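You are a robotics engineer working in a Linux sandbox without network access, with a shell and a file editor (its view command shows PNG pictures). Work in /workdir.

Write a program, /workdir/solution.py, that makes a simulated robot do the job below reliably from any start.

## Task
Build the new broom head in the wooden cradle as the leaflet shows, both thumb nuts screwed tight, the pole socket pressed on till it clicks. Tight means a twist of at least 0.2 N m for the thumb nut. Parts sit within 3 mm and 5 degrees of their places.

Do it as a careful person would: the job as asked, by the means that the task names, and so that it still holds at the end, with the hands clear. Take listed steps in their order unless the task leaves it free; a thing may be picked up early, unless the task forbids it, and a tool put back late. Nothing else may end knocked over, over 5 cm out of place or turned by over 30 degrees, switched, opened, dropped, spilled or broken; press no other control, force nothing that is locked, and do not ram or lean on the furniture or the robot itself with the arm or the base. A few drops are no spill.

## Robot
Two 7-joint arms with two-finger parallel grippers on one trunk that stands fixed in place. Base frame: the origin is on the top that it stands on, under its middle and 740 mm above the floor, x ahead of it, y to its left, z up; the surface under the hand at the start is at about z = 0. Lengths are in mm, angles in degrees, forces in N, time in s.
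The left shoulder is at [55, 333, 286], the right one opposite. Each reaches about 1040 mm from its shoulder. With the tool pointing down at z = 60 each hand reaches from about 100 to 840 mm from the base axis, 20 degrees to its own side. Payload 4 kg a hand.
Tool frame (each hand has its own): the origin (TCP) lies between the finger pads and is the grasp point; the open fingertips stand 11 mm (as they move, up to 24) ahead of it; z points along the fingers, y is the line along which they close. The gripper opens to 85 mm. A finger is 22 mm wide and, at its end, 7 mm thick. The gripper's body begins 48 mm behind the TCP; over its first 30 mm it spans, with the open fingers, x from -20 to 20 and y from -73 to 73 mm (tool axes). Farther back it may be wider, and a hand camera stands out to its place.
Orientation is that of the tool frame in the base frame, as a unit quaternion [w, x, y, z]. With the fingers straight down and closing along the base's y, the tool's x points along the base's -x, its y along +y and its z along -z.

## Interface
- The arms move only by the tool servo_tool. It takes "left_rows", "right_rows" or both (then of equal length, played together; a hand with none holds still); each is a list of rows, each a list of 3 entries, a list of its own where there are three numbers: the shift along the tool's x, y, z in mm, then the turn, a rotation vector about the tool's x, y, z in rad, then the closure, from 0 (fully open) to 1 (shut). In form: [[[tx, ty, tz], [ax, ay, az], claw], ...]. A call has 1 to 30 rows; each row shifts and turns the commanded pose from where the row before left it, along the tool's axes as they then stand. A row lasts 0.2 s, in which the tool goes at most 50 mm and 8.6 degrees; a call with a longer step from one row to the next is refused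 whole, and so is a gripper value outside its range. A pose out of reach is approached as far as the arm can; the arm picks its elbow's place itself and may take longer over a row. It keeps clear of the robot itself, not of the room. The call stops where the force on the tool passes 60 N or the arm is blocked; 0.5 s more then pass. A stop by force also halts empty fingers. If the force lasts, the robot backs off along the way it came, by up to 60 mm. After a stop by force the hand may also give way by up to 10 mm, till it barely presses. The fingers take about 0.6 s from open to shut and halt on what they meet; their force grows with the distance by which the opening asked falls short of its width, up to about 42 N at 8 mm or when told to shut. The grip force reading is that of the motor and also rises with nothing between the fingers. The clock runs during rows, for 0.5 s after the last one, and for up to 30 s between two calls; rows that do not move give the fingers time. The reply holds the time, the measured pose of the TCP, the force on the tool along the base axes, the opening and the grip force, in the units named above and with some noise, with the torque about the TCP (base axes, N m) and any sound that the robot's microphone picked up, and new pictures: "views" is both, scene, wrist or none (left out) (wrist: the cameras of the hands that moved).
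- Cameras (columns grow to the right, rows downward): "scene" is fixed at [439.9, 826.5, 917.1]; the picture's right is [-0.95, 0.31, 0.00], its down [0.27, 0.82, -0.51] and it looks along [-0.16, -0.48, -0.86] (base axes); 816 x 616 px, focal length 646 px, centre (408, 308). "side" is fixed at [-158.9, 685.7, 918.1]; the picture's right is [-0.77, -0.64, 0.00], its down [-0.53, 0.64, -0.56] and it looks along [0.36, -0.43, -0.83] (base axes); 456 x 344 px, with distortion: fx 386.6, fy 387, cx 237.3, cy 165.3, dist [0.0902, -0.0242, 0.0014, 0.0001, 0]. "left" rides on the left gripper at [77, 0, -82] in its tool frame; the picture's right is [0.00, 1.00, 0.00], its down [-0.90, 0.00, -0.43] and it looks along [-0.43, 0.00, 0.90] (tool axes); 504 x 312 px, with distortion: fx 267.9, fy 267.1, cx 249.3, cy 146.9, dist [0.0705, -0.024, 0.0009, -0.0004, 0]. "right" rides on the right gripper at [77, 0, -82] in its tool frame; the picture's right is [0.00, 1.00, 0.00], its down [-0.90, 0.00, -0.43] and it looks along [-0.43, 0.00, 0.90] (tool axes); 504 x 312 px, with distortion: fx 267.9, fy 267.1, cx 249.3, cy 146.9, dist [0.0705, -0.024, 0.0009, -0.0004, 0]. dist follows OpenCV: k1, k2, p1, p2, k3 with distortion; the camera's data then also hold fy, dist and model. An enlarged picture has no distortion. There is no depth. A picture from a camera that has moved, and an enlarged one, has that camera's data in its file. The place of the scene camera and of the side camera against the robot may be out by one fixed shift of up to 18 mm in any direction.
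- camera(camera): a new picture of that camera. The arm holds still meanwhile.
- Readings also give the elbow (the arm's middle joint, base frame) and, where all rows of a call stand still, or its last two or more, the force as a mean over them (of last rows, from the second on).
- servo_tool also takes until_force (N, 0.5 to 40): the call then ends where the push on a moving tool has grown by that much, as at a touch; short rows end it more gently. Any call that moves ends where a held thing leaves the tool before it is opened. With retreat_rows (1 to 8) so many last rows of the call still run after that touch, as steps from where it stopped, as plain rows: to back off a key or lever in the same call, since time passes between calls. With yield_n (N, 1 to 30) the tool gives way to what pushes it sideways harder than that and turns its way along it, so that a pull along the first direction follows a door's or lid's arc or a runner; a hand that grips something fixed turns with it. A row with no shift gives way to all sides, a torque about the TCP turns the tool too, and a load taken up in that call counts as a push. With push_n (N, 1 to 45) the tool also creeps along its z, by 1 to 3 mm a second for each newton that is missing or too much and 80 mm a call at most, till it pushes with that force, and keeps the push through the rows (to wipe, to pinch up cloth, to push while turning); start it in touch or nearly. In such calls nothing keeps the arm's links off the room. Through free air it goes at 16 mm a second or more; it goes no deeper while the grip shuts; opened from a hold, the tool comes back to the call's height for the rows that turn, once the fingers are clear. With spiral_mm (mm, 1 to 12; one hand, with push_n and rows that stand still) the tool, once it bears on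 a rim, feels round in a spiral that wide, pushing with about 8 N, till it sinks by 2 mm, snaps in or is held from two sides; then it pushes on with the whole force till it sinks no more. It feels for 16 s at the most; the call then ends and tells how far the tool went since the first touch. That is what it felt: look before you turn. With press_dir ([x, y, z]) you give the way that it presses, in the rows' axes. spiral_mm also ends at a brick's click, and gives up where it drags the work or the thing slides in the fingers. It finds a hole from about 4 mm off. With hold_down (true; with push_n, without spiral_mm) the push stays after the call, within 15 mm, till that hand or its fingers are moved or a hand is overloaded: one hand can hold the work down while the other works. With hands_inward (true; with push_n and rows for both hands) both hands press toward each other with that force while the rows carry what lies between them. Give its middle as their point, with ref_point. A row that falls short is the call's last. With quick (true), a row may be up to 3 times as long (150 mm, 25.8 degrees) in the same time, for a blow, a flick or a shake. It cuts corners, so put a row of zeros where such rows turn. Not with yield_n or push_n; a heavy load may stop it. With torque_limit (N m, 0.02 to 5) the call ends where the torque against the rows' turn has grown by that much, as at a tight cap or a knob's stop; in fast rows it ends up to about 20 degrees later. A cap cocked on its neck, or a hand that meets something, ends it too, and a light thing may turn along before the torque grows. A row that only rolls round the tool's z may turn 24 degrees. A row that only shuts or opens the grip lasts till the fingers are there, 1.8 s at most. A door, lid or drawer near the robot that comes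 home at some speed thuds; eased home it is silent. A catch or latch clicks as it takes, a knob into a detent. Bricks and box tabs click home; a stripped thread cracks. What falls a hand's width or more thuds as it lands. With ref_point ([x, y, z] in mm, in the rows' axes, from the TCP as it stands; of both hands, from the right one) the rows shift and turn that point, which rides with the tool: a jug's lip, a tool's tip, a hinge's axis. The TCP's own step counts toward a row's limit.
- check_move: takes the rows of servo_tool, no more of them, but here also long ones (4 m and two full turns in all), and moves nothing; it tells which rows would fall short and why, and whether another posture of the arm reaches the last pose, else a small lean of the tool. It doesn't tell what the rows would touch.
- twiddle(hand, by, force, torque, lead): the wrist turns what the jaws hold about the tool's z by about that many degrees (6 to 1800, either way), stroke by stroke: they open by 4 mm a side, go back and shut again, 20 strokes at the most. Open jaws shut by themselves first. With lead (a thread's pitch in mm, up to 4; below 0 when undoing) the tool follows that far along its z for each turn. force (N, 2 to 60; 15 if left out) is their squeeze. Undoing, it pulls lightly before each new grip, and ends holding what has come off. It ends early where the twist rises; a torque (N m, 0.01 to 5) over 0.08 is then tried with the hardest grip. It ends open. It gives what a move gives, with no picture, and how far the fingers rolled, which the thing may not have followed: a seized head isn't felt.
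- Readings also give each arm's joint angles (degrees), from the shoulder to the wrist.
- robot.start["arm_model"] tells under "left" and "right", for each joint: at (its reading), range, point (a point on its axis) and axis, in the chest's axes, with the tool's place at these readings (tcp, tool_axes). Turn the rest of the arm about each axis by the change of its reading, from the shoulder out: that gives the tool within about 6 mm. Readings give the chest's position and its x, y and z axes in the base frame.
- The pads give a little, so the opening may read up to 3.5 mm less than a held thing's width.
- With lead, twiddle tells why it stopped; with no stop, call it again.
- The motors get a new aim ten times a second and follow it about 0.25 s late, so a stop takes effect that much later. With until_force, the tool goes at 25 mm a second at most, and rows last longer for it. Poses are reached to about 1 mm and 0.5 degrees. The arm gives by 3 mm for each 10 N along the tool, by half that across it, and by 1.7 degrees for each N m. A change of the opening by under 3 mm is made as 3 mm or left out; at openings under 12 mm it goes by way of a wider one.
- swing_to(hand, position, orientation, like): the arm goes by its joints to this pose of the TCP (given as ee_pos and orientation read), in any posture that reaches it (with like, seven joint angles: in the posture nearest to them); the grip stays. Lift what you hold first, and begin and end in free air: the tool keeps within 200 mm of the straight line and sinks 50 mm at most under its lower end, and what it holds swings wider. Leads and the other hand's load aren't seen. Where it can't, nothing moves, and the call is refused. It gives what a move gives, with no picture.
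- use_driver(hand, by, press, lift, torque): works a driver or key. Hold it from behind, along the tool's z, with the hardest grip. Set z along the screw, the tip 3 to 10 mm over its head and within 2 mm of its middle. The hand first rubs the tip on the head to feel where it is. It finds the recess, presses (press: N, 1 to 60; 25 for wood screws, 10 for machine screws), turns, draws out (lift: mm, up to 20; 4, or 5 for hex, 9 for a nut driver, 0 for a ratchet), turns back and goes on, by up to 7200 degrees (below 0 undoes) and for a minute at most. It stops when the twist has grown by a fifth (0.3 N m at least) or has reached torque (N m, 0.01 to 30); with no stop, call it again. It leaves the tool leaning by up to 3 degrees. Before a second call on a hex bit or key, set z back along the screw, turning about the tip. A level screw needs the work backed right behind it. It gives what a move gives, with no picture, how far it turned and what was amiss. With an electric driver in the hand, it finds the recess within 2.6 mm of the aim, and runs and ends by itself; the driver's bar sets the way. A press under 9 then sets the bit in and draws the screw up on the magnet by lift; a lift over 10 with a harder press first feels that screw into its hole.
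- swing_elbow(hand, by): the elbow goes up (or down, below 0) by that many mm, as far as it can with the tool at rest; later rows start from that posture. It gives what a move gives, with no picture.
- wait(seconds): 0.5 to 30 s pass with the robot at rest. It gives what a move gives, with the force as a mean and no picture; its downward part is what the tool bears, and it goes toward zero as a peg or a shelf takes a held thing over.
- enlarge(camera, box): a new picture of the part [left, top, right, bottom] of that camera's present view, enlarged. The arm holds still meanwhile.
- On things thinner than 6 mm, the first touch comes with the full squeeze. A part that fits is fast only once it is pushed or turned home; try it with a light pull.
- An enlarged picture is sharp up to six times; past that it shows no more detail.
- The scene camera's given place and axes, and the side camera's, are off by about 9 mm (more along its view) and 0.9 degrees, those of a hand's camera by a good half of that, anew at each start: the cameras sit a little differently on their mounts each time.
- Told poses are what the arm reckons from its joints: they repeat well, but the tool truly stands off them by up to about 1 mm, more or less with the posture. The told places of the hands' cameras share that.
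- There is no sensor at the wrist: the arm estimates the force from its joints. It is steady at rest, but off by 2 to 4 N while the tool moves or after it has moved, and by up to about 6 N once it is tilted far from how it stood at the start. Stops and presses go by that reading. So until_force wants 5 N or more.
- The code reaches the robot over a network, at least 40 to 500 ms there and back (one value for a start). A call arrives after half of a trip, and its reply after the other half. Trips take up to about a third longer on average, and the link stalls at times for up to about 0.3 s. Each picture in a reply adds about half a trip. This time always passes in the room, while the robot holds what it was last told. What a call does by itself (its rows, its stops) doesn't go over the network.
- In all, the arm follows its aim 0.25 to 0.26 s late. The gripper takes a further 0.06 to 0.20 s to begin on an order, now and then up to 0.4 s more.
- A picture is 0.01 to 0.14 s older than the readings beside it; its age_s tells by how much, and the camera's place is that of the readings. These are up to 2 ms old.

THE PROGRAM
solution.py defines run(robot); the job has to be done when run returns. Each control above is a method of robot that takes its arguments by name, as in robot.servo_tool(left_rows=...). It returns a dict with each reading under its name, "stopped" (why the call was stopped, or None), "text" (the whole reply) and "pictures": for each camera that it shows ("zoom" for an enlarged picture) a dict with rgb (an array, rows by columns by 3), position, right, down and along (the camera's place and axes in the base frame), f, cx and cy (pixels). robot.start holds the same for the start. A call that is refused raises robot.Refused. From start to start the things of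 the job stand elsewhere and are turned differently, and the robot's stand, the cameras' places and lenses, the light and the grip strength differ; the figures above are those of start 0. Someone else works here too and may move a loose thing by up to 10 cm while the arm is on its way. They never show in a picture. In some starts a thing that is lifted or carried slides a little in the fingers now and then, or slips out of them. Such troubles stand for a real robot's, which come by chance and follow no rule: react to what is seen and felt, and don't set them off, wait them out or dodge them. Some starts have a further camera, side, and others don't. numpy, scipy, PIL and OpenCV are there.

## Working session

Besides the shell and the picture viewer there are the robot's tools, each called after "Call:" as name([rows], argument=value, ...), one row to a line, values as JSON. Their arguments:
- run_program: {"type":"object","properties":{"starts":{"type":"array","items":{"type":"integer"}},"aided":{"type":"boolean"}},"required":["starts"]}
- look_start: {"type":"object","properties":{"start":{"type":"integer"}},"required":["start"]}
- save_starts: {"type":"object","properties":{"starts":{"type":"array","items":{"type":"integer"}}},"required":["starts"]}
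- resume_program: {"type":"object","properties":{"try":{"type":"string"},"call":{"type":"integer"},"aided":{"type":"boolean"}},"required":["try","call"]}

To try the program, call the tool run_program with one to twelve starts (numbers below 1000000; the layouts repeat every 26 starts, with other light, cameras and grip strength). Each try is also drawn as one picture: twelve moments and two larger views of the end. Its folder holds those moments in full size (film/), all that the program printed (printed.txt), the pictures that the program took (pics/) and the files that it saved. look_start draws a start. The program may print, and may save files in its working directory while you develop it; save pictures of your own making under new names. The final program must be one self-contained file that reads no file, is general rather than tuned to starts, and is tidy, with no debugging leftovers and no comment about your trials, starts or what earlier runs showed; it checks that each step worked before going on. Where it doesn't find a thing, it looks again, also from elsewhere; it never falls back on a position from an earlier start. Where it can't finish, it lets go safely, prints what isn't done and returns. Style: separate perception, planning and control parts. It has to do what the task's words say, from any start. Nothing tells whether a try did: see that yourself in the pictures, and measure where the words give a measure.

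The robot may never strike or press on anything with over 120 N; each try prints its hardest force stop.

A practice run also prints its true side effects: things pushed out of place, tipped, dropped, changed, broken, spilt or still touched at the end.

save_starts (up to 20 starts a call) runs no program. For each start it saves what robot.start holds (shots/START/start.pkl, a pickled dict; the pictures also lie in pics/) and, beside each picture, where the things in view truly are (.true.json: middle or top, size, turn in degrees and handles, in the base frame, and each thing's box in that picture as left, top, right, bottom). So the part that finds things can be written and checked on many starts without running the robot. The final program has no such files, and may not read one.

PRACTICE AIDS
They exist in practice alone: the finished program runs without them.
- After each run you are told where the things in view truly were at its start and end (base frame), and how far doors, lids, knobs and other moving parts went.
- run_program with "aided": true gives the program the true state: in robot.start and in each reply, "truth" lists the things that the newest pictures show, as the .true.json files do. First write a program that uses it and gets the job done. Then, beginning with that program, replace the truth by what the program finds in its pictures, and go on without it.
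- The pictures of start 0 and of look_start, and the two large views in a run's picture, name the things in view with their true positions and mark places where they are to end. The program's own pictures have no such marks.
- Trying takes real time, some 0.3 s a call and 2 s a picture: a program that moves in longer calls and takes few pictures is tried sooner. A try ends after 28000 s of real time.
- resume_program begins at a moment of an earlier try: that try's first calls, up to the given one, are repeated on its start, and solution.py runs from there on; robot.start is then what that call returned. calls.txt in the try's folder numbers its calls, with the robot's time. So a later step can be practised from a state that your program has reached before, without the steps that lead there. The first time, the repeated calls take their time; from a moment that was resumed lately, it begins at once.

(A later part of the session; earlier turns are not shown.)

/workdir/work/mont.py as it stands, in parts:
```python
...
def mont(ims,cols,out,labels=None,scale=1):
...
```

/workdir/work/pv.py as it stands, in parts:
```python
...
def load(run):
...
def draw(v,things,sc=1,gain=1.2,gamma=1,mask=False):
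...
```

```bash
cd /workdir; cat work/dev.py work/hooks.py; cat work/fp.py; cat work/st.py; cat work/pv.py; cat work/sub.py; ls runs
```

```text
# ---- dev wrapper
import pickle, time
np.set_printoptions(precision=1, suppress=True, linewidth=200)
LOG = []; STATES = {}; VERBOSE = globals().get('VERBOSE', 0); RESUME = globals().get('RESUME'); B = []; NOTE = open('notes.txt', 'w')
KINDS = {'slotted frame':'frame','bristle block':'block','squeegee strip':'strip','head cover':'cover','thumb nut':'nut','pole socket':'socket'}
def note(*a):
    print(f'[{len(LOG)-1}]', *a, file=NOTE, flush=True)
def _state():
    b = B[0]; w = b.world
    return dict(things=[(t.kind, t.pose.copy(), t.seated) for t in w.things], extra=[dict(examined=t.examined, fallen=t.fallen, origins=list(t.origins)) for t in w.things], room=(w.left, w.right, w.back, w.floor), hand=b.hand,
                cams={h: (c.correction.copy(), np.median(c.table_pixels, axis=0)[None] if len(c.table_pixels) else c.table_pixels) for h, c in b.scout.cameras.items()},
                arms={h: (a.aim.copy(), a.closure) for h, a in b.rig.arms.items()})
class Rec:
    def __init__(s, r):
        s.r = r; s.start = r.start; s.Refused = r.Refused; s.t0 = time.time()
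        if RESUME:
            L, S = pickle.load(open(f'/workdir/runs/{RESUME[0]}/log.pkl', 'rb')); LOG.extend(L[:RESUME[1] + 1]); STATES.update({k: v for k, v in S.items() if k <= RESUME[1]})
            s.start = dict(L[0][2])
            for n, k, o in LOG[1:]: s.start.update({a: b for a, b in o.items() if a != 'pictures'})
            s.state = S.get(RESUME[1] + 1) or S[RESUME[1]]
        else: LOG.append(('start', {}, r.start))
    def __getattr__(s, n):
        def f(**k):
            st = _state() if B else None
            try: o = getattr(s.r, n)(**k)
            except s.Refused as e:
                note('   REFUSED', n, {a: np.round(b, 2) for a, b in k.items() if a in ('position', 'like')}, e); raise
            STATES[len(LOG)] = st; LOG.append((n, k, o))
            if 'clock' in o:
                h = k.get('hand', 'left' if 'left_rows' in k else 'right')
                extra = [l for l in o['text'].split('\n') if not l.startswith(('left', 'right', 'clock', 'chest', 'stops so', 'stopped'))]
                odd = o['stopped'] and 'as much as was asked' not in o['stopped'] and 'it sank and' not in o['stopped']; extra = [e for e in extra if 'since the first' not in e]
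                if VERBOSE or odd or extra:
                    note(f"   {o['clock']:.0f}s/{time.time()-s.t0:.0f} {n[:5]} {h[0]}", o[h + '_ee_pos'], 'w', o[h + '_gripper_width'], 'j7', o[h + '_joint angles'][6], 'F%s M%s' % (o[h + '_ft_force'], o[h + '_moment']),
                      {a: b for a, b in k.items() if a in ('until_force', 'push_n', 'spiral_mm')} or '', (o['stopped'] or '')[:160], *extra)
            return o
        return f
def _wrap(cls, name, show):
    if not hasattr(cls, name): return
    f = getattr(cls, name)
    def g(self, *a, **k):
        pre = show(self, a, None, None)
        try: r = f(self, *a, **k)
        except Trouble as e: note(name, 'TROUBLE', e); raise
        note(name, show(self, a, r, pre)); return r
    setattr(cls, name, g)
def _st(T): return (step_of(T) * [1, 1, 1, 57.3, 57.3, 57.3]).round(1)
def _true(t):
    for n, k, o in LOG[:-4:-1]:
        c = [(np.array(x['centre']) - t.middle, x) for x in o.get('truth', []) if KINDS.get(x['name']) == t.kind]
        if c:
            d, x = min(c, key=lambda e: np.linalg.norm(e[0]))
            return f' TRUE-EST {d}' + (f" tilt {x.get('tilt')}/{np.degrees(np.arccos(np.clip(t.pose[2, 2], -1, 1))):.0f}" if t.fallen else '')
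    return ''
_init = Builder.__init__
def _binit(s, robot):
    _init(s, robot); B.append(s)
    if RESUME:
        st = robot.state; s.hand = st['hand']; w = s.world; w.left, w.right, w.back, w.floor = st['room']
        for k, p, seated in st['things']: w.things.append(Thing(k, p)); w.things[-1].seated = seated
        for t, e in zip(w.things, st.get('extra', [])): vars(t).update(e)
        for h in HANDS:
            s.scout.cameras[h].correction, s.scout.cameras[h].table_pixels = st['cams'][h]
            s.rig.arms[h].aim, s.rig.arms[h].closure = st['arms'][h]
        s.scout.survey = lambda: None
        if not globals().get('LOST'):
            for k in SEATS:
                for t in w.loose(k): s.note_seat(t)
Builder.__init__ = _binit
#HOOKS
_run = run
def run(robot):
    try: _run(Rec(robot))
    finally: STATES[len(LOG)] = _state(); pickle.dump((LOG, STATES), open('log.pkl', 'wb'))
def _s_inspect(s, a, r, pre):
    t = a[1]
    if pre is None: return t.pose.copy()
    return f'{t.kind} {a[0][0]} {r} sup {t.score:.2f} mid {t.middle} moved {_st(inverse(pre) @ t.pose)}' + _true(t)
def _s_touch(s, a, r, pre):
    return 1 if pre is None else f'err {s.measured[:3,3]-a[0][:3,3]} F {s.readings[s.hand+"_ft_force"]}'
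for _n in ('inspect', 'line_up', 'examine', 'tell_ends', 'watch'): _wrap(Scout, _n, _s_inspect)
_wrap(Arm, 'touch_down', _s_touch)
_wrap(Scout, 'take_stock', lambda s, a, r, pre: 1 if pre is None else f'missing {r} ' + ' '.join(f'{t.kind[:2]}{t.score:.2f}' for t in s.world.things))
_wrap(Builder, 'pick', lambda s, a, r, pre: 1 if pre is None else f'{a[0].hand} cost {a[0].cost:.1f} tilt {slant(s.arm.aim[:3,2]):.0f} w {s.arm.width} t {s.arm.readings["clock"]:.0f}')
_wrap(Builder, 'bring', lambda s, a, r, pre: 1 if pre is None else f'----- seated {s.thing.seated} h {s.thing.off_level(s.seat(*a)):.1f} real {time.time()-s.rig.robot.t0:.0f}')
_wrap(Builder, 'fasten', lambda s, a, r, pre: 1 if pre is None else f'----- {r} h {s.thing.off_level(raised(s.seat(s.thing.kind, a[0]), -HOME_TRAVEL[s.thing.kind])):.1f}')
_wrap(Builder, 'let_go', lambda s, a, r, pre: 1)
def _verbose(cls, name):
    f = getattr(cls, name)
    def g(*a, **k):
        global VERBOSE
        v = VERBOSE; VERBOSE = 1
        try: return f(*a, **k)
        finally: VERBOSE = v
    setattr(cls, name, g)
if globals().get('TALK'): _verbose(Builder, 'press'); _verbose(Builder, 'tighten')
if globals().get('SKIP_NUTS'):
    _fasten = Builder.fasten; Builder.fasten = lambda s, p: s.thing.kind == 'nut' or _fasten(s, p)
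_wrap(Arm, 'feel_round', lambda s, a, r, pre: s.measured if pre is None else f'{s.measured[:3,3]-pre[:3,3]}')
if globals().get('WATCH'):
    _lower = Builder.lower
    def _lw(s, goal, feel):
        h = _lower(s, goal, feel)
        if feel and s.thing.kind in WATCH and not getattr(s.thing, 'w', 0): s.thing.w = 1; return 99
        return h
    Builder.lower = _lw
_wrap(Scout, 'make_sure', lambda s, a, r, pre: a[0].middle if pre is None else f'{pre} -> ' + (f'{r.score:.2f} {r.middle}' + _true(r) if r else 'None'))
_wrap(Scout, 'find_fallen', lambda s, a, r, pre: 1 if pre is None else f'{a[1]} {bool(r)}')
_wrap(Handling, 'plan', lambda s, a, r, pre: time.time() if pre is None else f'{r.route} {r.reach.hand} {r.reach.cost:.1f} w{r.reach.grasp and r.reach.grasp.width} {time.time() - pre:.0f}s' if s.thing.fallen or r.route != 'seat' else '')
_wrap(Builder, 'hand_over', lambda s, a, r, pre: 1 if pre is None else f'{s.hand} w {s.arm.width} t {s.arm.readings["clock"]:.0f}')
if globals().get('LOST'):
    _bring = Builder.bring; _L = [LOST]
    def _br(s, kind, place):
        if _L:
            _L.pop(); s.thing = min(s.world.loose(kind), key=lambda t: np.linalg.norm(t.middle - s.arm.measured[:3, 3])); s.thing.origins.append(s.thing.pose)
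            raise Dropped(s.arm.measured[:3, 3] if LOST == 1 else np.array(LOST))
        return _bring(s, kind, place)
    Builder.bring = _br
if globals().get('DROP'):
    _carry = Builder.carry
    def _ca(s, goals):
        todo = DROP.get(s.thing.kind)
        frac = todo.pop(0) if todo and not s.thing.fallen else None
        if frac is None: return _carry(s, goals)
        frac, lean = frac if isinstance(frac, tuple) else (frac, 0)
        joints = s.arm.joints + frac * (goals[0][1] - s.arm.joints); chain = s.rig.planner.chains[s.hand]
        _carry(s, s.rig.ranked(s.hand, [raised(chain.place(joints)[0][0], dz) @ turn('x', lean) for dz in (20, 60, 100)], 3)[:2])
        s.arm.grip(85); s.arm.move(s.arm.aim, rest=4); note('DROPPED at', s.arm.measured[:3, 3])
        raise Dropped(s.arm.measured[:3, 3])
    Builder.carry = _ca
if globals().get('STOP_AFTER'):
    _inst = Builder.install
    def _in(s, kind, place):
        if kind == STOP_AFTER: raise SystemExit('stop')
        _inst(s, kind, place)
    Builder.install = _in
if globals().get('MAX_TROUBLES'):
    _lg = Builder.let_go; _N = []
    def _lg2(s):
        _N.append(1)
        if len(_N) > MAX_TROUBLES: raise SystemExit('too many troubles')
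        _lg(s)
    Builder.let_go = _lg2
_wrap(Builder, 'reseat', lambda s, a, r, pre: 1 if pre is None else 'done')
_wrap(Builder, 'recover', lambda s, a, r, pre: 1 if pre is None else '')
_build = Builder.build
def _bu(s):
    try: _build(s)
    except Exception:
        import traceback; note('EXC', traceback.format_exc()[-900:]); raise
Builder.build = _bu
if globals().get('FLIP'):
    _br2 = Builder.bring
    def _fl(s, kind, place):
        rolls = FLIP.pop(kind, None)
        if not rolls: return _br2(s, kind, place)
        for roll in rolls:
            t = s.thing = min(s.world.loose(kind), key=lambda t: (not t.fallen, np.linalg.norm(t.middle - (400, 0, 0))))
            if kind == 'socket' and not t.examined: s.scout.tell_ends(nearest_hand(t), t)
            t.fallen = True; H = Handling(s.rig.planner, t, s.seat(kind, place)); x, y = next(free_spots(t, s.world))
            goals = [g for h in (-90, -135, -45, 180, 0) for g in seat_variants(kind, rest_pose(kind, x, y, h, roll))]
            reach = H.pick_for(t, goals, s.hand_costs()); note('FLIP', roll, reach.cost)
            s.approach(reach); s.pick(reach); s.set_down(s.carry_over(goals)); s.arm.release(); s.find_again(kind, t.middle, True)
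        s.thing = next(t for t in s.world.loose(kind) if t.fallen)
    Builder.bring = _fl
if globals().get('RIDE'):
    _inst2 = Builder.install
    def _ri(s, kind, place):
        if kind in RIDE:
            off = RIDE.pop(kind); parts = [t for t in s.world.things if t.seated]; frame = s.base_of('strip')
            s.reseat(frame, s.seat('frame', SEATS['frame'][1][0]) @ shift(*off[:2]) @ turn('z', off[2]), [p for p in parts if p.kind not in ROUND]); note('RIDDEN')
            s.check_head()
        _inst2(s, kind, place)
    Builder.install = _ri
if globals().get('CHECK_FIRST'):
    _bu3 = Builder.build
    def _cf(s):
        for t in s.world.things: t.seated = t.seated or t.kind in CHECK_FIRST
        s.to_do = [e for e in s.to_do if e[0] not in CHECK_FIRST]; s.check_head(); _bu3(s)
    Builder.build = _cf
"""planner on random fallen poses"""
from lw import *
rng=np.random.default_rng(int(sys.argv[1]));kinds=sys.argv[2].split(',')
for s in range(int(sys.argv[3]),20,int(sys.argv[4])):
    st,w=full_world(s);pl=Planner(st,w);out=[]
    for kind in SEATS:
        for n,seat in enumerate(seats(w,kind)):
            t=(w.loose(kind)or[None])[0]
            if t is None: continue
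            if kind in kinds and n==s%len(SEATS[kind][1]):
                home=t.middle
                for roll in ROLLS[kind]:
                    if roll==0 and kind in IN_HOLDER: continue
                    for _ in range(100):
                        p=home+(seat[:3,3]-home)*rng.uniform()+rng.normal(size=3)*60
                        t.pose=rest_pose(kind,p[0],p[1],rng.uniform(0,360),roll)
                        pts=carry(t.pose,t.shape.points)
                        if min(o.shape.distance(carry(inverse(o.pose),pts)).min() for o in w.besides(t))>0 and gap_between(np.c_[pts,pts[:,0]*0],np.r_[MAST_BALLS,pl.chains['left'].column,pl.chains['right'].column]).min()>0: break
                    t.fallen=True;t0=time.time();o=f'{kind[:2]}{roll:.0f}@{t.middle[0]:.0f},{t.middle[1]:.0f}'
                    for step in range(4):
                        H=Handling(pl,t,seat);p=H.plan(dict(left=0,right=0));b=p.reach
                        if not b.hand:
                            G=grasps(t,GRIPS[kind]+RESCUE_GRIPS[kind],neighbours(t,w,5));n=sum(any(H.reach(h,g,t.pose,H.surroundings[h]).hand for h in HANDS) for g in G)
                            near=min((x.shape.distance(carry(inverse(x.pose),pts)).min(),x.kind) for x in w.besides(t))
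                            o+=f' NONE g{len(G)} ok{n} near {near[1]} {near[0]:.0f}';break
                        o+=f' {b.hand[0]}{b.cost:.0f}w{b.grasp.width:.0f}/{slant((t.pose@b.grasp.pose)[:3,2]):.0f}'
                        if p.route=='seat': break
                        if p.route=='table': t.pose=p.goals[0];o+='>';continue
                        h,g=b.hand,b.grasp
                        for _ in range(3):
                            c,tool,j=H.meetings(h,g)[0]
                            if tool is None: o+=' NOMEET';break
                            r=H.takeover(other_hand(h),H.second_grasps(other_hand(h),g),tool@inverse(g.pose),j,g.width)
                            o+=f' H{c:.0f}w{r.grasp.width:.0f}g{hands_apart(g,r.grasp):.0f}';h,g=r.hand,r.grasp
                            if g.seating: break
                        break
                    out.append(o+f' ({time.time()-t0:.0f}s);')
            t.pose=seat;t.seated=True;t.fallen=False
    print(s,*out,flush=True)
from pv import *
def state(run,i):
    L,S=pickle.load(open(f'/workdir/runs/{run}/log.pkl','rb'));st=L[0][2];R=dict(st)
    for n,k,o in L[:i+1]: R.update(o)
    s=S[i+1] if i+1 in S else S[i];w=World(st);w.left,w.right,w.back,w.floor=s['room']
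    for k,p,se in s['things']: w.things.append(Thing(k,p));w.things[-1].seated=se
    return L,R,w,Planner(st,w)
import sys,pickle,glob,time,json
sys.path.insert(0,'/workdir/work')
from lib import *
import lib
from mont import mont
np.set_printoptions(precision=2,suppress=True,linewidth=170)
KIND={'slotted frame':'frame','bristle block':'block','squeegee strip':'strip','head cover':'cover','thumb nut':'nut','pole socket':'socket','bristle holder':'block holder','strip holder':'strip holder','leaflet':'leaflet','refill carton':'carton'}
def load(run):
    L=pickle.load(open(glob.glob(f'/workdir/runs/{run}/log.pkl')[0],'rb'));L,S=L if isinstance(L,tuple) else (L,{});st=L[0][2]
    world=World(st);pl=Planner(st,world);cams={h:Camera() for h in HANDS};R=dict(st);views=[];truth={}
    for i,(n,k,o) in enumerate(L):
        R.update(o)
        for t in o.get('truth',[]): truth.setdefault((t['name'],tuple(t['centre'])),t)
        for c,p in o.get('pictures',{}).items():
            h=k['camera'] if c=='zoom' else c
            if h not in HANDS: continue
            tool=pose_of(Rotation.from_quat(np.roll(R[h+'_orientation'],-1)).as_matrix(),R[h+'_ee_pos'])
            if c!='zoom': cams[h].learn_cast(p['rgb'])
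            oh=other_hand(h)
            v=View(p,cams[h],tool,R[h+'_gripper_width'],np.r_[MAST_BALLS,pl.body(h,R[h+'_joint angles'])[:15],pl.body(oh,R[oh+'_joint angles'])]*[1,1,1,.9]);v.i=i;v.hand=h;v.rgb=p['rgb'];v.zoom=c=='zoom';v.w=R[h+'_gripper_width'];v.truth=o.get('truth',[]);views.append(v)
            if S.get(i):
                v.things=[]
                for kk,pp,se in S[i]['things']: v.things.append(Thing(kk,pp));v.things[-1].seated=se
                cams[h].correction=S[max(S)]['cams'][h][0]
    return L,views,[t for t in truth.values() if t['name'] in KIND]
def draw(v,things,sc=1,gain=1.2,gamma=1,mask=False):
    im=255*(v.rgb[...,::-1]/255.*gain).clip(0,1)**gamma
    if mask: im[...,2]=np.where(v.mask()>.5,im[...,2],im[...,2]*.5+90)
    im=cv2.resize(im.astype(np.uint8),None,fx=sc,fy=sc,interpolation=cv2.INTER_CUBIC)
    for t in things:
        e=Edges(v,t,[o for o in things if o is not t],0)
        if not len(e.points): continue
        off,w=e.nearest(np.zeros(len(e.points)),1.)
        for a,b in zip(e.pixels,w): 
            x,y=int(a[0]*sc),int(a[1]*sc);im[y:y+1+(sc>1),x:x+1+(sc>1)]=(0,255,255) if b>.4 else(0,0,255)
    return im
def yaw(T,kind=''): 
    a=T[:3,2] if kind=='socket' else T[:3,0]
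    return np.degrees(np.arctan2(a[1],a[0]))
def sub(f,a,b):
    f='/workdir/src/'+[n for n in __import__('os').listdir('/workdir/src') if n.startswith(f)][0]
    s=open(f).read(); assert s.count(a)==1,(f,a,s.count(a)); open(f,'w').write(s.replace(a,b))
def cut(f,a,b,new):
    """replace from a up to (not including) b"""
    f='/workdir/src/'+[n for n in __import__('os').listdir('/workdir/src') if n.startswith(f)][0]
    s=open(f).read(); assert s.count(a)==1,(f,a,s.count(a)); i=s.index(a); j=s.index(b,i+1) if b else len(s); open(f,'w').write(s[:i]+new+s[j:])
002_start0
003_start0
004_start0
005_start0
006_start0
007_start0
008_start0
008_start1
009_start12
009_start13
009_start16
009_start17
009_start19
009_start2
009_start3
009_start4
009_start5
009_start8
010_start12
010_start3
010_start4
011_start3
012_start4
013_start4
014_start0
014_start1
014_start2
014_start5
014_start6
015_start2
016_start7
017_start7
018_start7
019_start9
020_start10
021_start11
022_start11
023_start12
024_start12
025_start120
025_start39
025_start66
025_start93
027_start120
027_start93
028_start112
028_start133
028_start160
028_start43
028_start70
028_start97
029_start260
029_start261
029_start262
029_start265
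029_start266
029_start267
029_start269
029_start270
029_start271
029_start272
029_start273
029_start274
030_start260
030_start265
030_start267
030_start269
030_start272
030_start274
```

```bash
cd /workdir/work; cp -r ../src src_v5; cat nn.py; cat na.py; cat v1.py; python3 nn.py 030_start274 | tail -40; python3 nn.py 030_start269 | tail -30; ls ../runs/030_start274
```

```text
"""compact notes"""
import sys,re
for r in sys.argv[1:]:
    print('==',r); out=''
    for l in open(f'/workdir/runs/{r}/notes.txt'):
        l=l.strip(); m=re.match(r'\[(\d+)\] +(\w+) ?(.*)',l)
        if not m: print(l); continue
        i,w,rest=m.groups(); te=re.search(r'TRUE-EST \[(.*)\]',rest); e=''
        if te:
            v=[float(x) for x in te[1].split()]; e='e%.1f'%max(map(abs,v)) if max(map(abs,v))<1.95 else 'E'+str(v).replace(' ','')
        if 'TROUBLE' in rest: out+=f' [{i}]{w} {rest}' if w!='bring' or rest not in out else ''
        elif w in('inspect','line_up','examine','tell_ends','watch'):
            p=rest.split(); out+=f" {w[:2]}{'' if p[2]!='False' else '!'}{p[4][1:]}{e}"
        elif w=='touch_down': out+=' td'+re.search(r'err \[(.*?)\]',rest)[1].split()[2]
        elif w=='feel_round': out+=' ~'
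        elif w=='pick': p=rest.split(); out+=f' pick[{i}]{p[0][0]}{p[4]}'
        elif w in('bring','fasten'): out+=' '+rest.replace('----- ','').replace('seated ','').replace('real ','r')+'\n'
        elif w=='take_stock': out+=f' ts[{i}]'+(rest if 'missing []' not in rest else '')+('\n' if int(i)<60 else '')
        elif w in('plan','recover') and not rest: pass
        elif w=='let_go': out+=' letgo'
        else: out+=' {'+l[:230]+'}'
    print(out)
"""anomalies only: na.py RUNPREFIX"""
import sys, glob, re
for pre in sys.argv[1:]:
  for d in sorted(glob.glob(f'/workdir/runs/{pre}*')):
    try: L = open(d + '/notes.txt').read().split('\n')
    except FileNotFoundError: print('==', d, 'no notes'); continue
    print('==', d.split('/')[-1], open(d + '/printed.txt').read().strip()[:200])
    out = []
    for l in L:
        n = (re.match(r'\[(\d+)\]', l) or [0, '?'])[1]
        if 'TROUBLE' in l:
            if ' bring ' in l or ' fasten ' in l or ' recover ' in l: out.append(f'{n}:T ' + l.split('TROUBLE')[1][:70])
        elif 'DROPPED' in l: out.append(l)
        elif 'REFUSED' in l: out.append(f'{n}:ref')
        elif 'EXC' in l or 'Error' in l: out.append(l[:300])
        elif 'make_sure' in l or 'find_fallen' in l or 'hand_over' in l or 'reseat' in l: out.append(re.sub(r'\s+', ' ', l)[:130])
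        elif 'take_stock' in l and 'missing []' not in l: out.append(f'{n}:' + re.search(r'missing \[.*?\]', l)[0])
        elif re.search(r' plan \w', l) and not re.search(r'plan table \w+ [\d.]+ w30', l): out.append(l[:60])
        elif ' watch ' in l: out.append(f'{n}:wa ' + ' '.join(l.split()[2:7]))
        elif ' fasten ' in l: out.append(f'{n}:f' + l.split(' h ')[-1])
        elif 'heard' in l and 'snap' not in l: out.append(f'{n}:' + l[l.index('heard'):][:40])
        elif 'stopped' in l and 'torque asked' not in l and 'left the tool' not in l: out.append(f'{n}:' + l[l.index('stopped'):][:90])
        elif 'touch_down' in l:
            z = float(re.search(r'err \[(.*?)\]', l)[1].split()[2])
            if z > 14: out.append(f'{n}:td{z:.0f}')
        elif re.search(r' (inspect|examine|tell_ends) ', l):
            s = float(re.search(r'sup ([\d.]+)', l)[1])
            if s < 0.58: out.append(f'{n}:' + ' '.join(l.split()[1:3]) + f' {s}')
    print('  ', ' | '.join(out))
from st import *
run, a, b = sys.argv[1], int(sys.argv[2]), int(sys.argv[3])
L,views,_=load(run)
vs=[v for v in views if a<=v.i<=b]
mont([cv2.resize(draw(v,[]),(504,312)) for v in vs],3,'/workdir/work/m.png',[str(v.i) for v in vs],0.9)
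== 030_start274
File "solution.py", line 2527, in _bu
try: _build(s)
~~~~~~^^^
File "solution.py", line 2356, in build
self.install(*self.to_do[0])
~~~~~~~~~~~~^^^^^^^^^^^^^^^^
File "solution.py", line 2351, in install
raise trouble or Trouble(f"the {kind} could not be brought to its place")
File "solution.py", line 2343, in install
self.bring(kind, place)
~~~~~~~~~~^^^^^^^^^^^^^
File "solution.py", line 2426, in g
try: r = f(self, *a, **k)
~^^^^^^^^^^^^^^^
File "solution.py", line 2179, in bring
handling, (reach, route, goals) = self.choose(kind, place)
~~~~~~~~~~~^^^^^^^^^^^^^
File "solution.py", line 2174, in choose
raise NoWay(f"no {kind} was found that a hand can take")
<run_path>.NoWay: no frame was found that a hand can take

 ts[16]
 ts[42]
 in.77e0.5 in.81e0.5 pick[52]l0 {[54]    149s/183 servo l [384.4, -86.6, 154.3] w 84.8 j7 34.9 F[1.5, 0.9, -0.5] M[0.04, 0.22, -0.1]   heard: thud} {[55] DROPPED at [384.3 -86.5 154.2]} [55]bring TROUBLE the part slipped out of the fingers letgo {[70] make_sure [382.1 -84.4  27.8] -> 0.85 [383.2 -83.1  24.7] TRUE-EST [ 0.8 -0.9  0.3] tilt 0/0} {[70] find_fallen frame True} {[70] plan seat left 10.9 w56 1s} in.80e0.3 in.81e0.3 [81]pick TROUBLE the fingers did not close on the frame letgo {[100] make_sure [380.3 -81.8  25.1] -> 0.85 [374.1 -81.2  24.9] TRUE-EST [ 0.9 -0.8  0.1] tilt 0/0} {[100] find_fallen frame True} {[100] plan seat None inf wNone 0s} [100]bring TROUBLE no frame was found that a hand can take letgo {[118] make_sure [373.9 -81.8  25.5] -> 0.89 [374.4 -81.3  25.1] TRUE-EST [ 0.6 -0.7 -0.1] tilt 0/0} {[118] find_fallen frame True} {[118] plan seat None inf wNone 0s} letgo {[136] make_sure [374.  -81.7  25.4] -> 0.90 [374.3 -81.3  25.3] TRUE-EST [ 0.7 -0.7 -0.3] tilt 0/0} {[136] find_fallen frame True} {[136] plan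 seat None inf wNone 0s} letgo {[154] make_sure [374.  -81.7  25.6] -> 0.90 [374.2 -81.4  25.1] TRUE-EST [ 0.8 -0.6 -0.1] tilt 0/0} {[154] find_fallen frame True} {[154] plan seat None inf wNone 0s} letgo {[172] make_sure [374.  -81.7  25.1] -> 0.90 [374.2 -81.3  25.3] TRUE-EST [ 0.8 -0.7 -0.3] tilt 0/0} {[172] find_fallen frame True} {[172] plan seat None inf wNone 0s} letgo {[190] make_sure [374.  -81.8  25.2] -> 0.89 [374.3 -81.4  25.3] TRUE-EST [ 0.7 -0.6 -0.3] tilt 0/0} {[190] find_fallen frame True} {[190] plan seat None inf wNone 0s} letgo {[208] make_sure [374.1 -81.7  25.4] -> 0.92 [374.4 -81.3  25. ] TRUE-EST [ 0.6 -0.7  0. ] tilt 0/0} {[208] find_fallen frame True} {[208] plan seat None inf wNone 0s} letgo {[226] make_sure [373.9 -81.7  25.5] -> 0.86 [374.2 -81.4  25.1] TRUE-EST [ 0.8 -0.6 -0.1] tilt 0/0} {[226] find_fallen frame True} {[226] plan seat None inf wNone 0s} letgo {[244] make_sure [374.  -81.6  25.5] -> 0.89 [374.2 -81.4  25. ] TRUE-EST [ 0.8 -0.6 -0. ] tilt 0/0} {[244] find_fallen frame True} {[244] plan seat None inf wNone 0s} letgo {[262] make_sure [373.9 -81.7  25.6] -> 0.89 [374.3 -81.4  25.1] TRUE-EST [ 0.7 -0.6 -0.1] tilt 0/0} {[262] find_fallen frame True} {[262] plan seat None inf wNone 0s} {[262] EXC Traceback (most recent call last):} letgo
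== 030_start269
File "solution.py", line 2527, in _bu
try: _build(s)
~~~~~~^^^
File "solution.py", line 2356, in build
self.install(*self.to_do[0])
~~~~~~~~~~~~^^^^^^^^^^^^^^^^
File "solution.py", line 2351, in install
raise trouble or Trouble(f"the {kind} could not be brought to its place")
File "solution.py", line 2343, in install
self.bring(kind, place)
~~~~~~~~~~^^^^^^^^^^^^^
File "solution.py", line 2426, in g
try: r = f(self, *a, **k)
~^^^^^^^^^^^^^^^
File "solution.py", line 2179, in bring
handling, (reach, route, goals) = self.choose(kind, place)
~~~~~~~~~~~^^^^^^^^^^^^^
File "solution.py", line 2174, in choose
raise NoWay(f"no {kind} was found that a hand can take")
<run_path>.NoWay: no strip was found that a hand can take

 ts[16]
 ts[46]
 in.78e0.5 in.81e0.5 pick[56]l0 {[58]    147s/180 servo l [393.7, 132.0, 162.1] w 85.1 j7 63.6 F[-1.2, -0.7, 1.6] M[0.1, -0.05, 0.08]   heard: thud} {[59] DROPPED at [393.6 132.  162. ]} [59]bring TROUBLE the part slipped out of the fingers letgo {[75] make_sure [391.5 130.8  25.1] -> 0.97 [391.3 130.7  24.7] TRUE-EST [-0.3  0.3  0.3] tilt 0/0} {[75] find_fallen frame True} {[75] plan seat left 3.1 w56 0s} in.81e0.8 in.81e0.8 pick[85]l0 td-0. ex.89e0.6 True h 0.0 r308
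 in.72e1.1 in.78e1.3 pick[109]l0 {[111]    243s/328 servo l [401.0, 377.9, 288.8] w 85.1 j7 -11.9 F[-1.7, -0.9, 1.4] M[0.09, 0.01, -0.05]   heard: thud} {[112] DROPPED at [401.  377.9 288.8]} letgo ex.86e0.5 {[135] make_sure [370.3 360.7  14.7] -> 0.85 [371.1 361.3  11.4] TRUE-EST [-0.1 -0.3 -0.4] tilt 76/76} {[135] find_fallen strip True} {[135] plan seat None inf wNone 0s} [135]bring TROUBLE no strip was found that a hand can take letgo ex.86e0.4 {[156] make_sure [370.7 360.9  12.7] -> 0.86 [371.1 361.3  11.5] TRUE-EST [-0.1 -0.3 -0.5] tilt 76/76} {[156] find_fallen strip True} {[156] plan seat None inf wNone 0s} letgo ex.85e0.4 {[177] make_sure [370.8 360.9  12.4] -> 0.85 [371.  361.3  11.5] TRUE-EST [-0.  -0.3 -0.5] tilt 76/76} {[177] find_fallen strip True} {[177] plan seat None inf wNone 0s} letgo ex.85e0.3 {[198] make_sure [370.8 361.   12.1] -> 0.84 [370.9 361.4  11.5] TRUE-EST [ 0.1 -0.4 -0.5] tilt 76/76} {[198] find_fallen strip True} {[198] plan seat None inf wNone 0s} letgo ex.85e0.2 {[219] make_sure [370.8 360.8  12.6] -> 0.84 [371.  361.2  11.6] TRUE-EST [-0.  -0.2 -0.6] tilt 76/76} {[219] find_fallen strip True} {[219] plan seat None inf wNone 0s} letgo ex.85e0.4 {[240] make_sure [370.6 360.8  12.2] -> 0.85 [371.  361.2  11.6] TRUE-EST [-0.  -0.2 -0.6] tilt 76/76} {[240] find_fallen strip True} {[240] plan seat None inf wNone 0s} letgo ex.85e0.3 {[261] make_sure [370.7 360.6  12.4] -> 0.86 [371.1 361.3  11.4] TRUE-EST [-0.1 -0.3 -0.4] tilt 76/76} {[261] find_fallen strip True} {[261] plan seat None inf wNone 0s} letgo ex.85e0.4 {[282] make_sure [370.7 361.1  12.2] -> 0.86 [371.2 361.3  11.6] TRUE-EST [-0.2 -0.3 -0.6] tilt 76/76} {[282] find_fallen strip True} {[282] plan seat None inf wNone 0s} letgo ex.85e0.4 {[303] make_sure [370.7 360.9  12.6] -> 0.84 [371.2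 361.3  11.4] TRUE-EST [-0.2 -0.3 -0.4] tilt 76/76} {[303] find_fallen strip True} {[303] plan seat None inf wNone 0s} letgo ex.85e0.4 {[324] make_sure [370.6 360.9  12.7] -> 0.87 [371.  361.1  11.4] TRUE-EST [-0.  -0.1 -0.4] tilt 76/76} {[324] find_fallen strip True} {[324] plan seat None inf wNone 0s} letgo ex.86e0.4 {[345] make_sure [370.8 361.1  12.3] -> 0.85 [371.2 361.1  11.5] TRUE-EST [-0.2 -0.1 -0.5] tilt 76/76} {[345] find_fallen strip True} {[345] plan seat None inf wNone 0s} {[345] EXC Traceback (most recent call last):}
calls.txt
film
film.png
log.pkl
notes.txt
pics
printed.txt
solution.py
```

```bash
cd /workdir; cat src/20_perception.py
```

```text
# ======================================================================================
# Perception
# ======================================================================================

TABLE_CHROMA = np.array([-0.095, -0.17])
# Each kind of thing is sought by its colour against a background, at one height, on a grid of some width.
LOOKS = {"leaflet": ("paper", "table", 3, 8), "carton": ("green", "table", 118, 6), "cradle": ("wood", "table", 7, 5),
         "frame": ("grey", "table", 11, 3), "strip": ("orange", "wood", 74, 3), "block": ("green", "wood", 74, 3),
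         "cover": ("blue", "table", 25, 4), "nut": ("grey", "table", 13, 3), "socket": ("grey", "table", 15, 3)}


def ramp(values, zero, one):
    return np.clip((values - zero) / (one - zero), 0, 1)


class Camera:
    """What has been learnt of one hand camera: how it sits on its mount, and its colour cast."""

    def __init__(self):
        self.correction = np.eye(4)
        self.table_pixels = np.zeros((0, 2))
        self.gains = np.ones(3, np.float32)

    def learn_cast(self, rgb):
        """Takes the cast from the pale green of the table top in a picture from high up."""
        light = np.log(cv2.blur(rgb.astype(np.float32), (5, 5))[::6, ::6].reshape(-1, 3) + 3)
        chroma = light[:, [0, 2]] - light[:, [1]]
        red, blue = (chroma - TABLE_CHROMA).T
        table = (light[:, 1] > 4) & (red + blue > -0.25) & (red + blue < 0.12) & (np.abs(red - blue) < 0.33)
        self.table_pixels = np.r_[self.table_pixels, chroma[table]]
        if len(self.table_pixels):
            red, blue = np.exp(TABLE_CHROMA - np.median(self.table_pixels, axis=0))
            self.gains = np.array([red, 1, blue], np.float32)


class View:
    """A picture of a hand camera. The fingers and the given balls of the robot are masked out."""

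    def __init__(self, picture, camera, tool, width, robot=()):
        self.camera = camera
        axes = Rotation.from_matrix(np.c_[picture["right"], picture["down"], picture["along"]])
        self.told = pose_of(axes.as_matrix(), picture["position"])
        self.tool = tool
        self.focal = np.array([picture["f"], picture.get("fy", picture["f"])])
        self.centre = np.array([picture["cx"], picture["cy"]])
        self.lens = picture.get("dist", np.zeros(5))
        raw = picture["rgb"].astype(np.float32)
        self.image = cv2.GaussianBlur(raw, (0, 0), 0.7)
        self.grain = float(np.abs(raw - self.image).mean(-1)[::2, ::2].mean())
        self.size = np.array(raw.shape[1::-1])
        self.fingers = [carry(tool, solid.corners) for solid in finger_solids(width)]
        self.robot = robot
        self._colours = self._coloured_for = self._mask = self._masked_for = None

    @property
    def pose(self):
        return self.told @ self.camera.correction

    @property
    def eye(self):
        return self.pose[:3, 3]

    def project(self, points):
        local = carry(inverse(self.pose), points)
        flat = np.clip(local[..., :2] / np.maximum(local[..., 2:], 5), -3, 3)
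        x, y = flat[..., 0], flat[..., 1]
        k1, k2, p1, p2, _ = self.lens
        square = np.minimum(x * x + y * y, 1.6)
        scale = 1 + k1 * square + k2 * square ** 2
        bent = np.stack([x * scale + 2 * p1 * x * y + p2 * (square + 2 * x * x),
                         y * scale + 2 * p2 * x * y + p1 * (square + 2 * y * y)], -1)
        return np.where(local[..., 2:] > 5, bent * self.focal + self.centre, -9999.0)

    def sample(self, image, pixels, method=cv2.INTER_LINEAR):
        grid = (pixels - 0.5).astype(np.float32).reshape(len(pixels), -1, 2)
        return cv2.remap(image, grid, None, method).reshape(pixels.shape[:-1] + image.shape[2:])

    def _blank(self, mask, bodies):
        for body in bodies:
            pixels = self.project(body)
            pixels = pixels[pixels[:, 0] > -9999]
            if len(pixels) > 2:
                cv2.fillConvexPoly(mask, cv2.convexHull(pixels.round().astype(np.int32)), 0)
        return mask

    def mask(self, screens=()):
        """One where the table is in free view, zero behind the robot and the screening things."""
        if self._masked_for is not self.camera.correction:
            self._masked_for = self.camera.correction
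            around = unit(list(itertools.product((-1, 0, 1), repeat=3)))
            self._mask = self._blank(np.pad(np.ones(self.size[::-1] - 10, np.float32), 5),
                                     self.fingers + [ball[:3] + ball[3] * around for ball in self.robot])
        return self._blank(self._mask.copy(), [thing.corners for thing in screens])

    def colour(self, name):
        """How much each pixel is of the named colour, from zero to one."""
        if self._coloured_for is not self.camera.gains:
            self._coloured_for = self.camera.gains
            light = np.log(cv2.GaussianBlur(self.image, (0, 0), 0.7) * self.camera.gains + 4)
            red, blue = light[..., 0] - light[..., 1], light[..., 2] - light[..., 1]
            bright = light[..., 1] - np.percentile(light[::4, ::4, 1], 80)
            greenish = (red * TABLE_CHROMA[0] + blue * TABLE_CHROMA[1]) / (TABLE_CHROMA @ TABLE_CHROMA)
            warm = 0.87 * red - 0.49 * blue
            shares = {
                "table": ramp(greenish, 0.2, 0.45) * ramp(greenish, 1.9, 1.5) * ramp(np.abs(warm), 0.05, 0.025),
                "bare table": ramp(greenish, 0.55, 0.75) * ramp(greenish, 1.9, 1.5) * ramp(np.abs(warm), 0.07, 0.04),
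                "grey": ramp(greenish, 0.6, 0.25) * ramp(np.abs(warm), 0.09, 0.05),
                "paper": ramp(np.hypot(red - 0.03, blue + 0.07), 0.06, 0.035) * ramp(bright, -1.0, -0.6),
                "blue": ramp(-warm, 0.0, 0.05) * ramp(greenish, 0.5, 0.2) * ramp(bright, -1.7, -1.2),
                "black": ramp(bright, -0.9, -1.3) * ramp(greenish, 0.7, 0.4) * ramp(np.abs(warm), 0.2, 0.12),
                "wood": ramp(warm, 0.11, 0.18) * ramp(warm, 0.58, 0.42),
                "orange": ramp(warm, 0.42, 0.58),
                "green": ramp(-red, 0.18, 0.28) * ramp(-blue, 0.05, 0.15)}
            self._colours = {colour: share.astype(np.float16) for colour, share in shares.items()}
        return self._colours[name].astype(np.float32)

    def box_round(self, points, margin):
        """The box to enlarge so that it holds the points and a margin in mm."""
        pixels = np.clip(self.project(points), 0, self.size)
        pad = margin * self.focal[0] / np.linalg.norm(points - self.eye, axis=1).min()
        size = self.size * np.clip(((np.ptp(pixels, axis=0) + 2 * pad) / self.size).max(), 1 / 5, 1)
        corner = np.clip((pixels.min(0) + pixels.max(0) - size) / 2, 0, self.size - size)
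        return [int(value) for value in (*corner, *(corner + size))]


# ---- Seeking things by colour and outline

def colour_maps(views, colours, height, xs, ys, screens=()):
    """The share of each colour at each point of a level grid, over all the views."""
    grid = np.stack([*np.meshgrid(xs, ys), np.full((len(ys), len(xs)), float(height))], -1)
    totals, weight = np.zeros((len(colours), len(ys), len(xs))), 0.01
    for view in views:
        pixels = view.project(grid)
        share = view.sample(view.mask(screens), pixels) * 500 ** 2 / ((grid - view.eye) ** 2).sum(-1)
        totals += [share * view.sample(view.colour(colour), pixels) for colour in colours]
        weight = weight + share
    return (totals / weight).astype(np.float32)


def propose(kind, views, bounds, screens, count):
    """Likely resting poses of a kind of thing within bounds (x0, x1, y0, y1), with their colour scores."""
    colour, background, height, cell = LOOKS[kind]
    shape, rest = SHAPES[kind], rest_pose(kind, 0, 0, 0)
    extent = np.linalg.norm(np.ptp(carry(rest, shape.corners)[:, :2], axis=0)) / 2
    half = int(extent / cell) + 4
    xs, ys = (np.arange(low - half * cell, high + (half + 1) * cell, cell) for low, high in (bounds[:2], bounds[2:]))
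    own, behind = colour_maps(views, (colour, background), height, xs, ys, screens)
    offsets = np.arange(-half, half + 1) * cell
    grid = np.stack([*np.meshgrid(offsets, offsets), np.full((len(offsets),) * 2, float(height))], -1)
    inside = shape.distance(carry(inverse(rest), grid)) < 0
    around = (cv2.distanceTransform((~inside).astype(np.uint8), cv2.DIST_L2, 3) <= 3) & ~inside
    pattern = (inside / inside.sum() - around / around.sum()).astype(np.float32)
    headings = [0.0] if kind == "nut" else np.arange(0, 180, np.clip(np.degrees(1.5 * cell / extent), 3, 10))
    scores = []
    for heading in headings:
        turned = cv2.warpAffine(pattern, cv2.getRotationMatrix2D((half, half), -heading, 1), pattern.shape)
        scores.append(np.sqrt(np.maximum(cv2.matchTemplate(own, turned, cv2.TM_CCORR), 0)
                              * np.maximum(cv2.matchTemplate(behind, -turned, cv2.TM_CCORR), 0.1)))
    scores = np.array(scores)
    best, found = scores.max(0), []
    for _ in range(count):
        row, column = np.unravel_index(best.argmax(), best.shape)
        heading = headings[scores[:, row, column].argmax()]
        found.append((float(best[row, column]), rest_pose(kind, xs[column + half], ys[row + half], heading)))
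        cv2.circle(best, (int(column), int(row)), int(np.clip(extent, 20, 38) / cell), -1, -1)
    return found


def table_extent(views):
    """How far to the back, left and right the table top has been seen."""
    xs, ys = np.arange(100, 900, 5.0), np.arange(-1100, 1100, 5.0)
    table = (colour_maps(views, ["bare table"], 0, xs, ys)[0] > 0.7).astype(np.uint8)
    table = cv2.morphologyEx(table, cv2.MORPH_OPEN, np.ones((7, 7), np.uint8))
    rows, columns = np.flatnonzero(table.sum(1) > 20), np.flatnonzero(table.sum(0) > 12)
    return (xs[columns[-1]], ys[rows[-1]], ys[rows[0]]) if len(rows) and len(columns) else (0, 0, 0)


# ---- Fitting models to edges

class Edges:
    """The visible edge points of a thing in one view, each with the picture's contrast across it."""

    STEP = 0.5

    def __init__(self, view, thing, others, reach):
        shape, eye = thing.shape, carry(inverse(thing.pose), view.eye)
        points = carry(thing.pose, shape.points)
        pixels = view.project(points)
        seen, outline = shape.facing(eye)
        own = np.flatnonzero(seen)
        own = own[~shape.hides(shape.points[own], eye)]
        chosen = own[(view.sample(view.mask(), pixels) > 0.99)[own]]
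        for body in others:
            back = inverse(body.pose)
            chosen = chosen[~body.shape.hides(carry(back, points[chosen]), carry(back, view.eye))]
        self.share_in_view = len(chosen) / max(len(own), 1)
        chosen = chosen[np.unique(pixels[chosen] // 2 @ (1, 1000), return_index=True)[1]]
        self.points, self.outline, pixels = points[chosen], outline[chosen], pixels[chosen]
        tangents = unit(view.project(self.points + 0.1 * shape.tangents[chosen] @ thing.pose[:3, :3].T) - pixels)
        normals = tangents[:, ::-1] * (-1, 1)
        self.pixels, self.normals = pixels, normals
        self.slopes = np.stack([((view.project(self.points + 0.1 * axis) - pixels) * normals).sum(1) / 0.1
                                for axis in np.eye(3)], 1)
        self.scale = view.focal[0] / np.linalg.norm(thing.middle - view.eye)
        count = int((reach * self.scale + 4) / self.STEP)
        self.offsets = np.arange(-count, count + 1) * self.STEP
        self.slope = self.contrast = np.zeros((0, len(self.offsets)))
        if len(pixels):
            across = np.arange(-count - 2, count + 3) * self.STEP
            spots = (pixels[:, None, None] + across[:, None, None] * normals[:, None, None]
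                     + np.array([-1.2, 0, 1.2])[:, None] * tangents[:, None, None])
            colours = view.sample(view.image, spots, cv2.INTER_CUBIC).mean(2)
            self.slope = np.linalg.norm(colours[:, 4:] - colours[:, :-4], axis=-1)
            ratio = self.slope / (1.5 + view.grain + 0.06 * colours[:, 2:-2].mean(-1))
            self.contrast = ratio ** 2 / (1 + ratio ** 2)
        left, right = np.roll(self.slope, 1, 1), np.roll(self.slope, -1, 1)
        self.peaks = self.contrast * ((self.slope > left) & (self.slope >= right))
        self.peaks[:, [0, -1]] = 0
        self.places = self.offsets + self.STEP / 2 * (left - right) / np.minimum(left + right - 2 * self.slope, -1e-6)

    def jacobian(self, pivot):
        """How far each point moves across its edge, in pixels, for small motions in the pivot's axes."""
        return np.c_[self.slopes @ pivot[:3, :3], np.cross(self.points - pivot[:3, 3], self.slopes) @ pivot[:3, :3]]

    def agreement(self, motions, jacobian, blur):
        """The summed contrast under the points after each of the motions."""
        spread = np.exp(-0.5 * ((self.offsets[:, None] - self.offsets) / blur) ** 2)
        soft = np.minimum(self.peaks @ spread, 1) * np.where(self.outline, 1, 0.6)[:, None]
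        sums = []
        for first in range(0, len(motions), 200):
            index = ((motions[first:first + 200] @ jacobian.T - self.offsets[0]) / self.STEP).round().astype(int)
            sums.append(soft[np.arange(len(soft)), np.clip(index, 0, len(self.offsets) - 1)].sum(1))
        return np.concatenate(sums)

    def nearest(self, expected, window):
        """The offset and the weight of the picture's edge that is nearest to each expected offset."""
        merit = self.peaks * np.exp(-0.5 * ((self.offsets - expected[:, None]) / window) ** 2)
        rows, best = np.arange(len(merit)), merit.argmax(1)
        return np.where(merit[rows, best] > 0, self.places[rows, best], 0), merit[rows, best]


def in_sight(thing, eye, others, balls):
    """The share of the upper half of a thing that neither other things nor the balls hide from an eye."""
    points = carry(thing.pose, thing.shape.points)
    points = points[points[:, 2] >= np.median(points[:, 2])][::3]
    rays, to_balls = unit(eye - points), balls[:, :3] - points[:, None]
    along = np.clip(np.einsum("pbk,pk->pb", to_balls, rays), 0, np.linalg.norm(eye - thing.middle))
    free = (np.linalg.norm(to_balls - along[..., None] * rays[:, None], axis=-1) > balls[:, 3]).all(1)
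    for body in others:
        back = inverse(body.pose)
        free &= ~body.shape.hides(carry(back, points), carry(back, eye))
    return free.mean()


def sweep(edge_sets, pivot, spread):
    """The motion, on a grid within the six spreads, that lays the edges best on those of the pictures."""
    jacobians = [edges.jacobian(pivot) for edges in edge_sets]
    effect = spread * np.sqrt((np.concatenate(jacobians) ** 2).mean(0))
    cell = 0.7
    while np.prod(2 * np.round(effect / cell) + 1) > 6000:
        cell *= 1.1
    steps = np.array(list(itertools.product(*(np.arange(-n, n + 1) / max(n, 1) for n in np.round(effect / cell)))))
    score = sum(edges.agreement(steps * spread, jacobian, max(0.8, 0.7 * cell))
                for edges, jacobian in zip(edge_sets, jacobians))
    return steps[(score * (1 - 0.02 * (steps ** 2).sum(1))).argmax()] * spread


def settle(edge_sets, jacobians, expected, spread, so_far):
    """Robust least squares for a motion, with the whole motion so far held within the spread."""
    jacobian, expected = np.concatenate(jacobians), list(expected)
    prior = 1 / np.maximum(spread, 1e-6) ** 2
    for window in (1.6, 1.3, 1.0, 0.8, 0.8):
        found = [edges.nearest(each, window) for edges, each in zip(edge_sets, expected)]
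        offsets, weights = (np.concatenate(column) for column in zip(*found))
        weighted = jacobian.T * weights
        step = np.linalg.solve(weighted @ jacobian + np.diag(prior), weighted @ offsets - prior * so_far)
        expected = [each @ step for each in jacobians]
    return step


def fit(thing, views, spread, others=(), pivot=None, inner=False):
    """Moves a thing onto its edges in the views and returns the share of its outline that is borne out.

    The spread gives three shifts in mm and three turns in degrees, in the pivot's axes or else the base's.
    With inner, the share is that of all its visible edges, and it counts for less where few of them are in view.
    """
    pivot = shift(*thing.middle) if pivot is None else pivot
    spread = np.r_[spread[:3], np.radians(spread[3:])]
    radius = np.linalg.norm(thing.shape.high - thing.shape.low) / 2
    total = np.zeros(6)
    for narrowing in (1, 0.3, 0):
        reach = narrowing * (1.3 * spread[:3].max() + radius * spread[3:].max())
        edge_sets = [Edges(view, thing, others, reach) for view in views]
        edge_sets = [edges for edges in edge_sets if len(edges.points) > 5]
        if not edge_sets:
            return 0.0
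        jacobians = [edges.jacobian(pivot) for edges in edge_sets]
        step = sweep(edge_sets, pivot, spread * narrowing) if narrowing else np.zeros(6)
        step = settle(edge_sets, jacobians, [each @ step for each in jacobians], spread, total)
        thing.pose = pivot @ motion(step) @ inverse(pivot) @ thing.pose
        pivot, total = pivot @ shift(*step[:3]), total + step
    weights = [edges.nearest(jacobian @ step, max(1.0, 0.5 * edges.scale))[1][edges.outline | inner]
               for edges, jacobian in zip(edge_sets, jacobians)]
    in_view = sum(edges.share_in_view for edges in edge_sets) / min(len(views), 3)
    share = float(np.concatenate(weights).sum() / (sum(map(len, weights)) + 5))
    return share * min(in_view / 0.35, 1) if inner else share


def refine(thing, views, spread, others=(), pivot=None):
    """A copy of a thing, fitted close to where it was thought to be, or farther off where that is clearly better."""
    near, far = Thing(thing.kind, thing.pose), Thing(thing.kind, thing.pose)
    near.score = fit(near, views, np.minimum(spread, 1.5), others, pivot)
    far.score = fit(far, views, spread, others, pivot)
    return far if far.score > near.score + 0.04 else near


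def calibrate(views, target, others):
    """Corrects a camera's mount, and the pose of a fixed target, from views of it at several turns of the hand.

    Returns the share of the target's outline that the views then bear out.
    """
    camera = views[0].camera
    spread = np.array([6, 6, 6, 0.015, 0.015, 0.015, 50, 50, 0.02, 1e-5, 1e-5, 0.2])
    for reach in (12.0, 6.0, 3.0, 0.0, 0.0):
        pivot = shift(*target.middle)
        edge_sets, jacobians, expected = [], [], []
        for view in views:
            alone = Thing(target.kind, target.pose)
            if reach:
                fit(alone, [view], reach * np.array([1, 1, 0.7, 0.04, 0.04, 0.2]), others,
                    pose_of(view.pose[:3, :3], target.middle))
            edges = Edges(view, target, others, 2 * reach)
            edge_sets.append(edges)
            jacobians.append(np.c_[-edges.jacobian(view.pose), edges.jacobian(pivot)])
            moved = view.project(carry(alone.pose @ inverse(target.pose), edges.points))
            expected.append(((moved - edges.pixels) * edges.normals).sum(1))
        step = settle(edge_sets, jacobians, expected, spread, np.r_[step_of(camera.correction), np.zeros(6)])
        camera.correction = camera.correction @ motion(step[:6])
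        target.pose = pivot @ motion(step[6:]) @ inverse(pivot) @ target.pose
    return fit(target, views, np.zeros(6), others)


# ---- Telling what stands where

LEAST_SCORE = {"leaflet": 0.10, "carton": 0.10, "cradle": 0.12, "frame": 0.12, "strip": 0.09, "block": 0.09,
               "cover": 0.12, "nut": 0.12, "socket": 0.14}
ON_TABLE = {"leaflet": [45, 45, 0, 0, 0, 3], "carton": [25, 25, 0, 0, 0, 4], "nut": [6, 6, 0, 0, 0, 0],
            "socket": [6, 6, 0, 0, 0, 8], "block": [6, 6, 0, 0, 0, 6]}


def overlap(first, second):
    return (np.linalg.norm(first.middle - second.middle) < 20
            or second.shape.distance(carry(inverse(second.pose), first.middle)) < 3)


def identify(kind, views, bounds, known, count=1):
    """Up to count things of a kind within the bounds, the surest first; none lies in a known thing."""
    screens = [thing for thing in known if kind in ("nut", "socket") or thing.kind in ("leaflet", "carton")]
    rated = []
    for colour_score, pose in propose(kind, views, bounds, screens, count + 4):
        thing = Thing(kind, pose)
        if colour_score > 0.1:
            thing.score = colour_score * fit(thing, views, ON_TABLE.get(kind, [8, 8, 0, 0, 0, 3]), known)
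            rated.append(thing)
    found = []
    for thing in sorted(rated, key=lambda thing: -thing.score):
        if thing.score > LEAST_SCORE[kind] and not any(overlap(thing, other) for other in [*known, *found]):
            found.append(thing)
    return found[:count]


def holder_of(kind, parts, views):
    """The holder in which these parts stand."""
    x, y, _ = np.mean([part.middle for part in parts], 0)
    holder = Thing(kind, pose_of(parts[0].pose[:3, :3], (x, y, 0)))
    full = kind == "strip holder" or len(parts) == 4
    fit(holder, views, [6, 6, 0, 0, 0, 2] if full else [52, 30, 0, 0, 0, 2], parts, holder.pose)
    return holder
```

```bash
cd /workdir/work; python3 - <<'E'
from st import *
ims=[]
for run,a,b in (('030_start274',60,70),('030_start269',125,135)):
    L,views,_=load(run)
    vs=[v for v in views if a<=v.i<=b and not v.zoom][-3:]
    ims+=[cv2.resize(draw(v,[]),(504,312)) for v in vs]
mont(ims,3,'/workdir/work/m.png',[str(i) for i in range(len(ims))],1.0)
E
```

```text
(no output)
```

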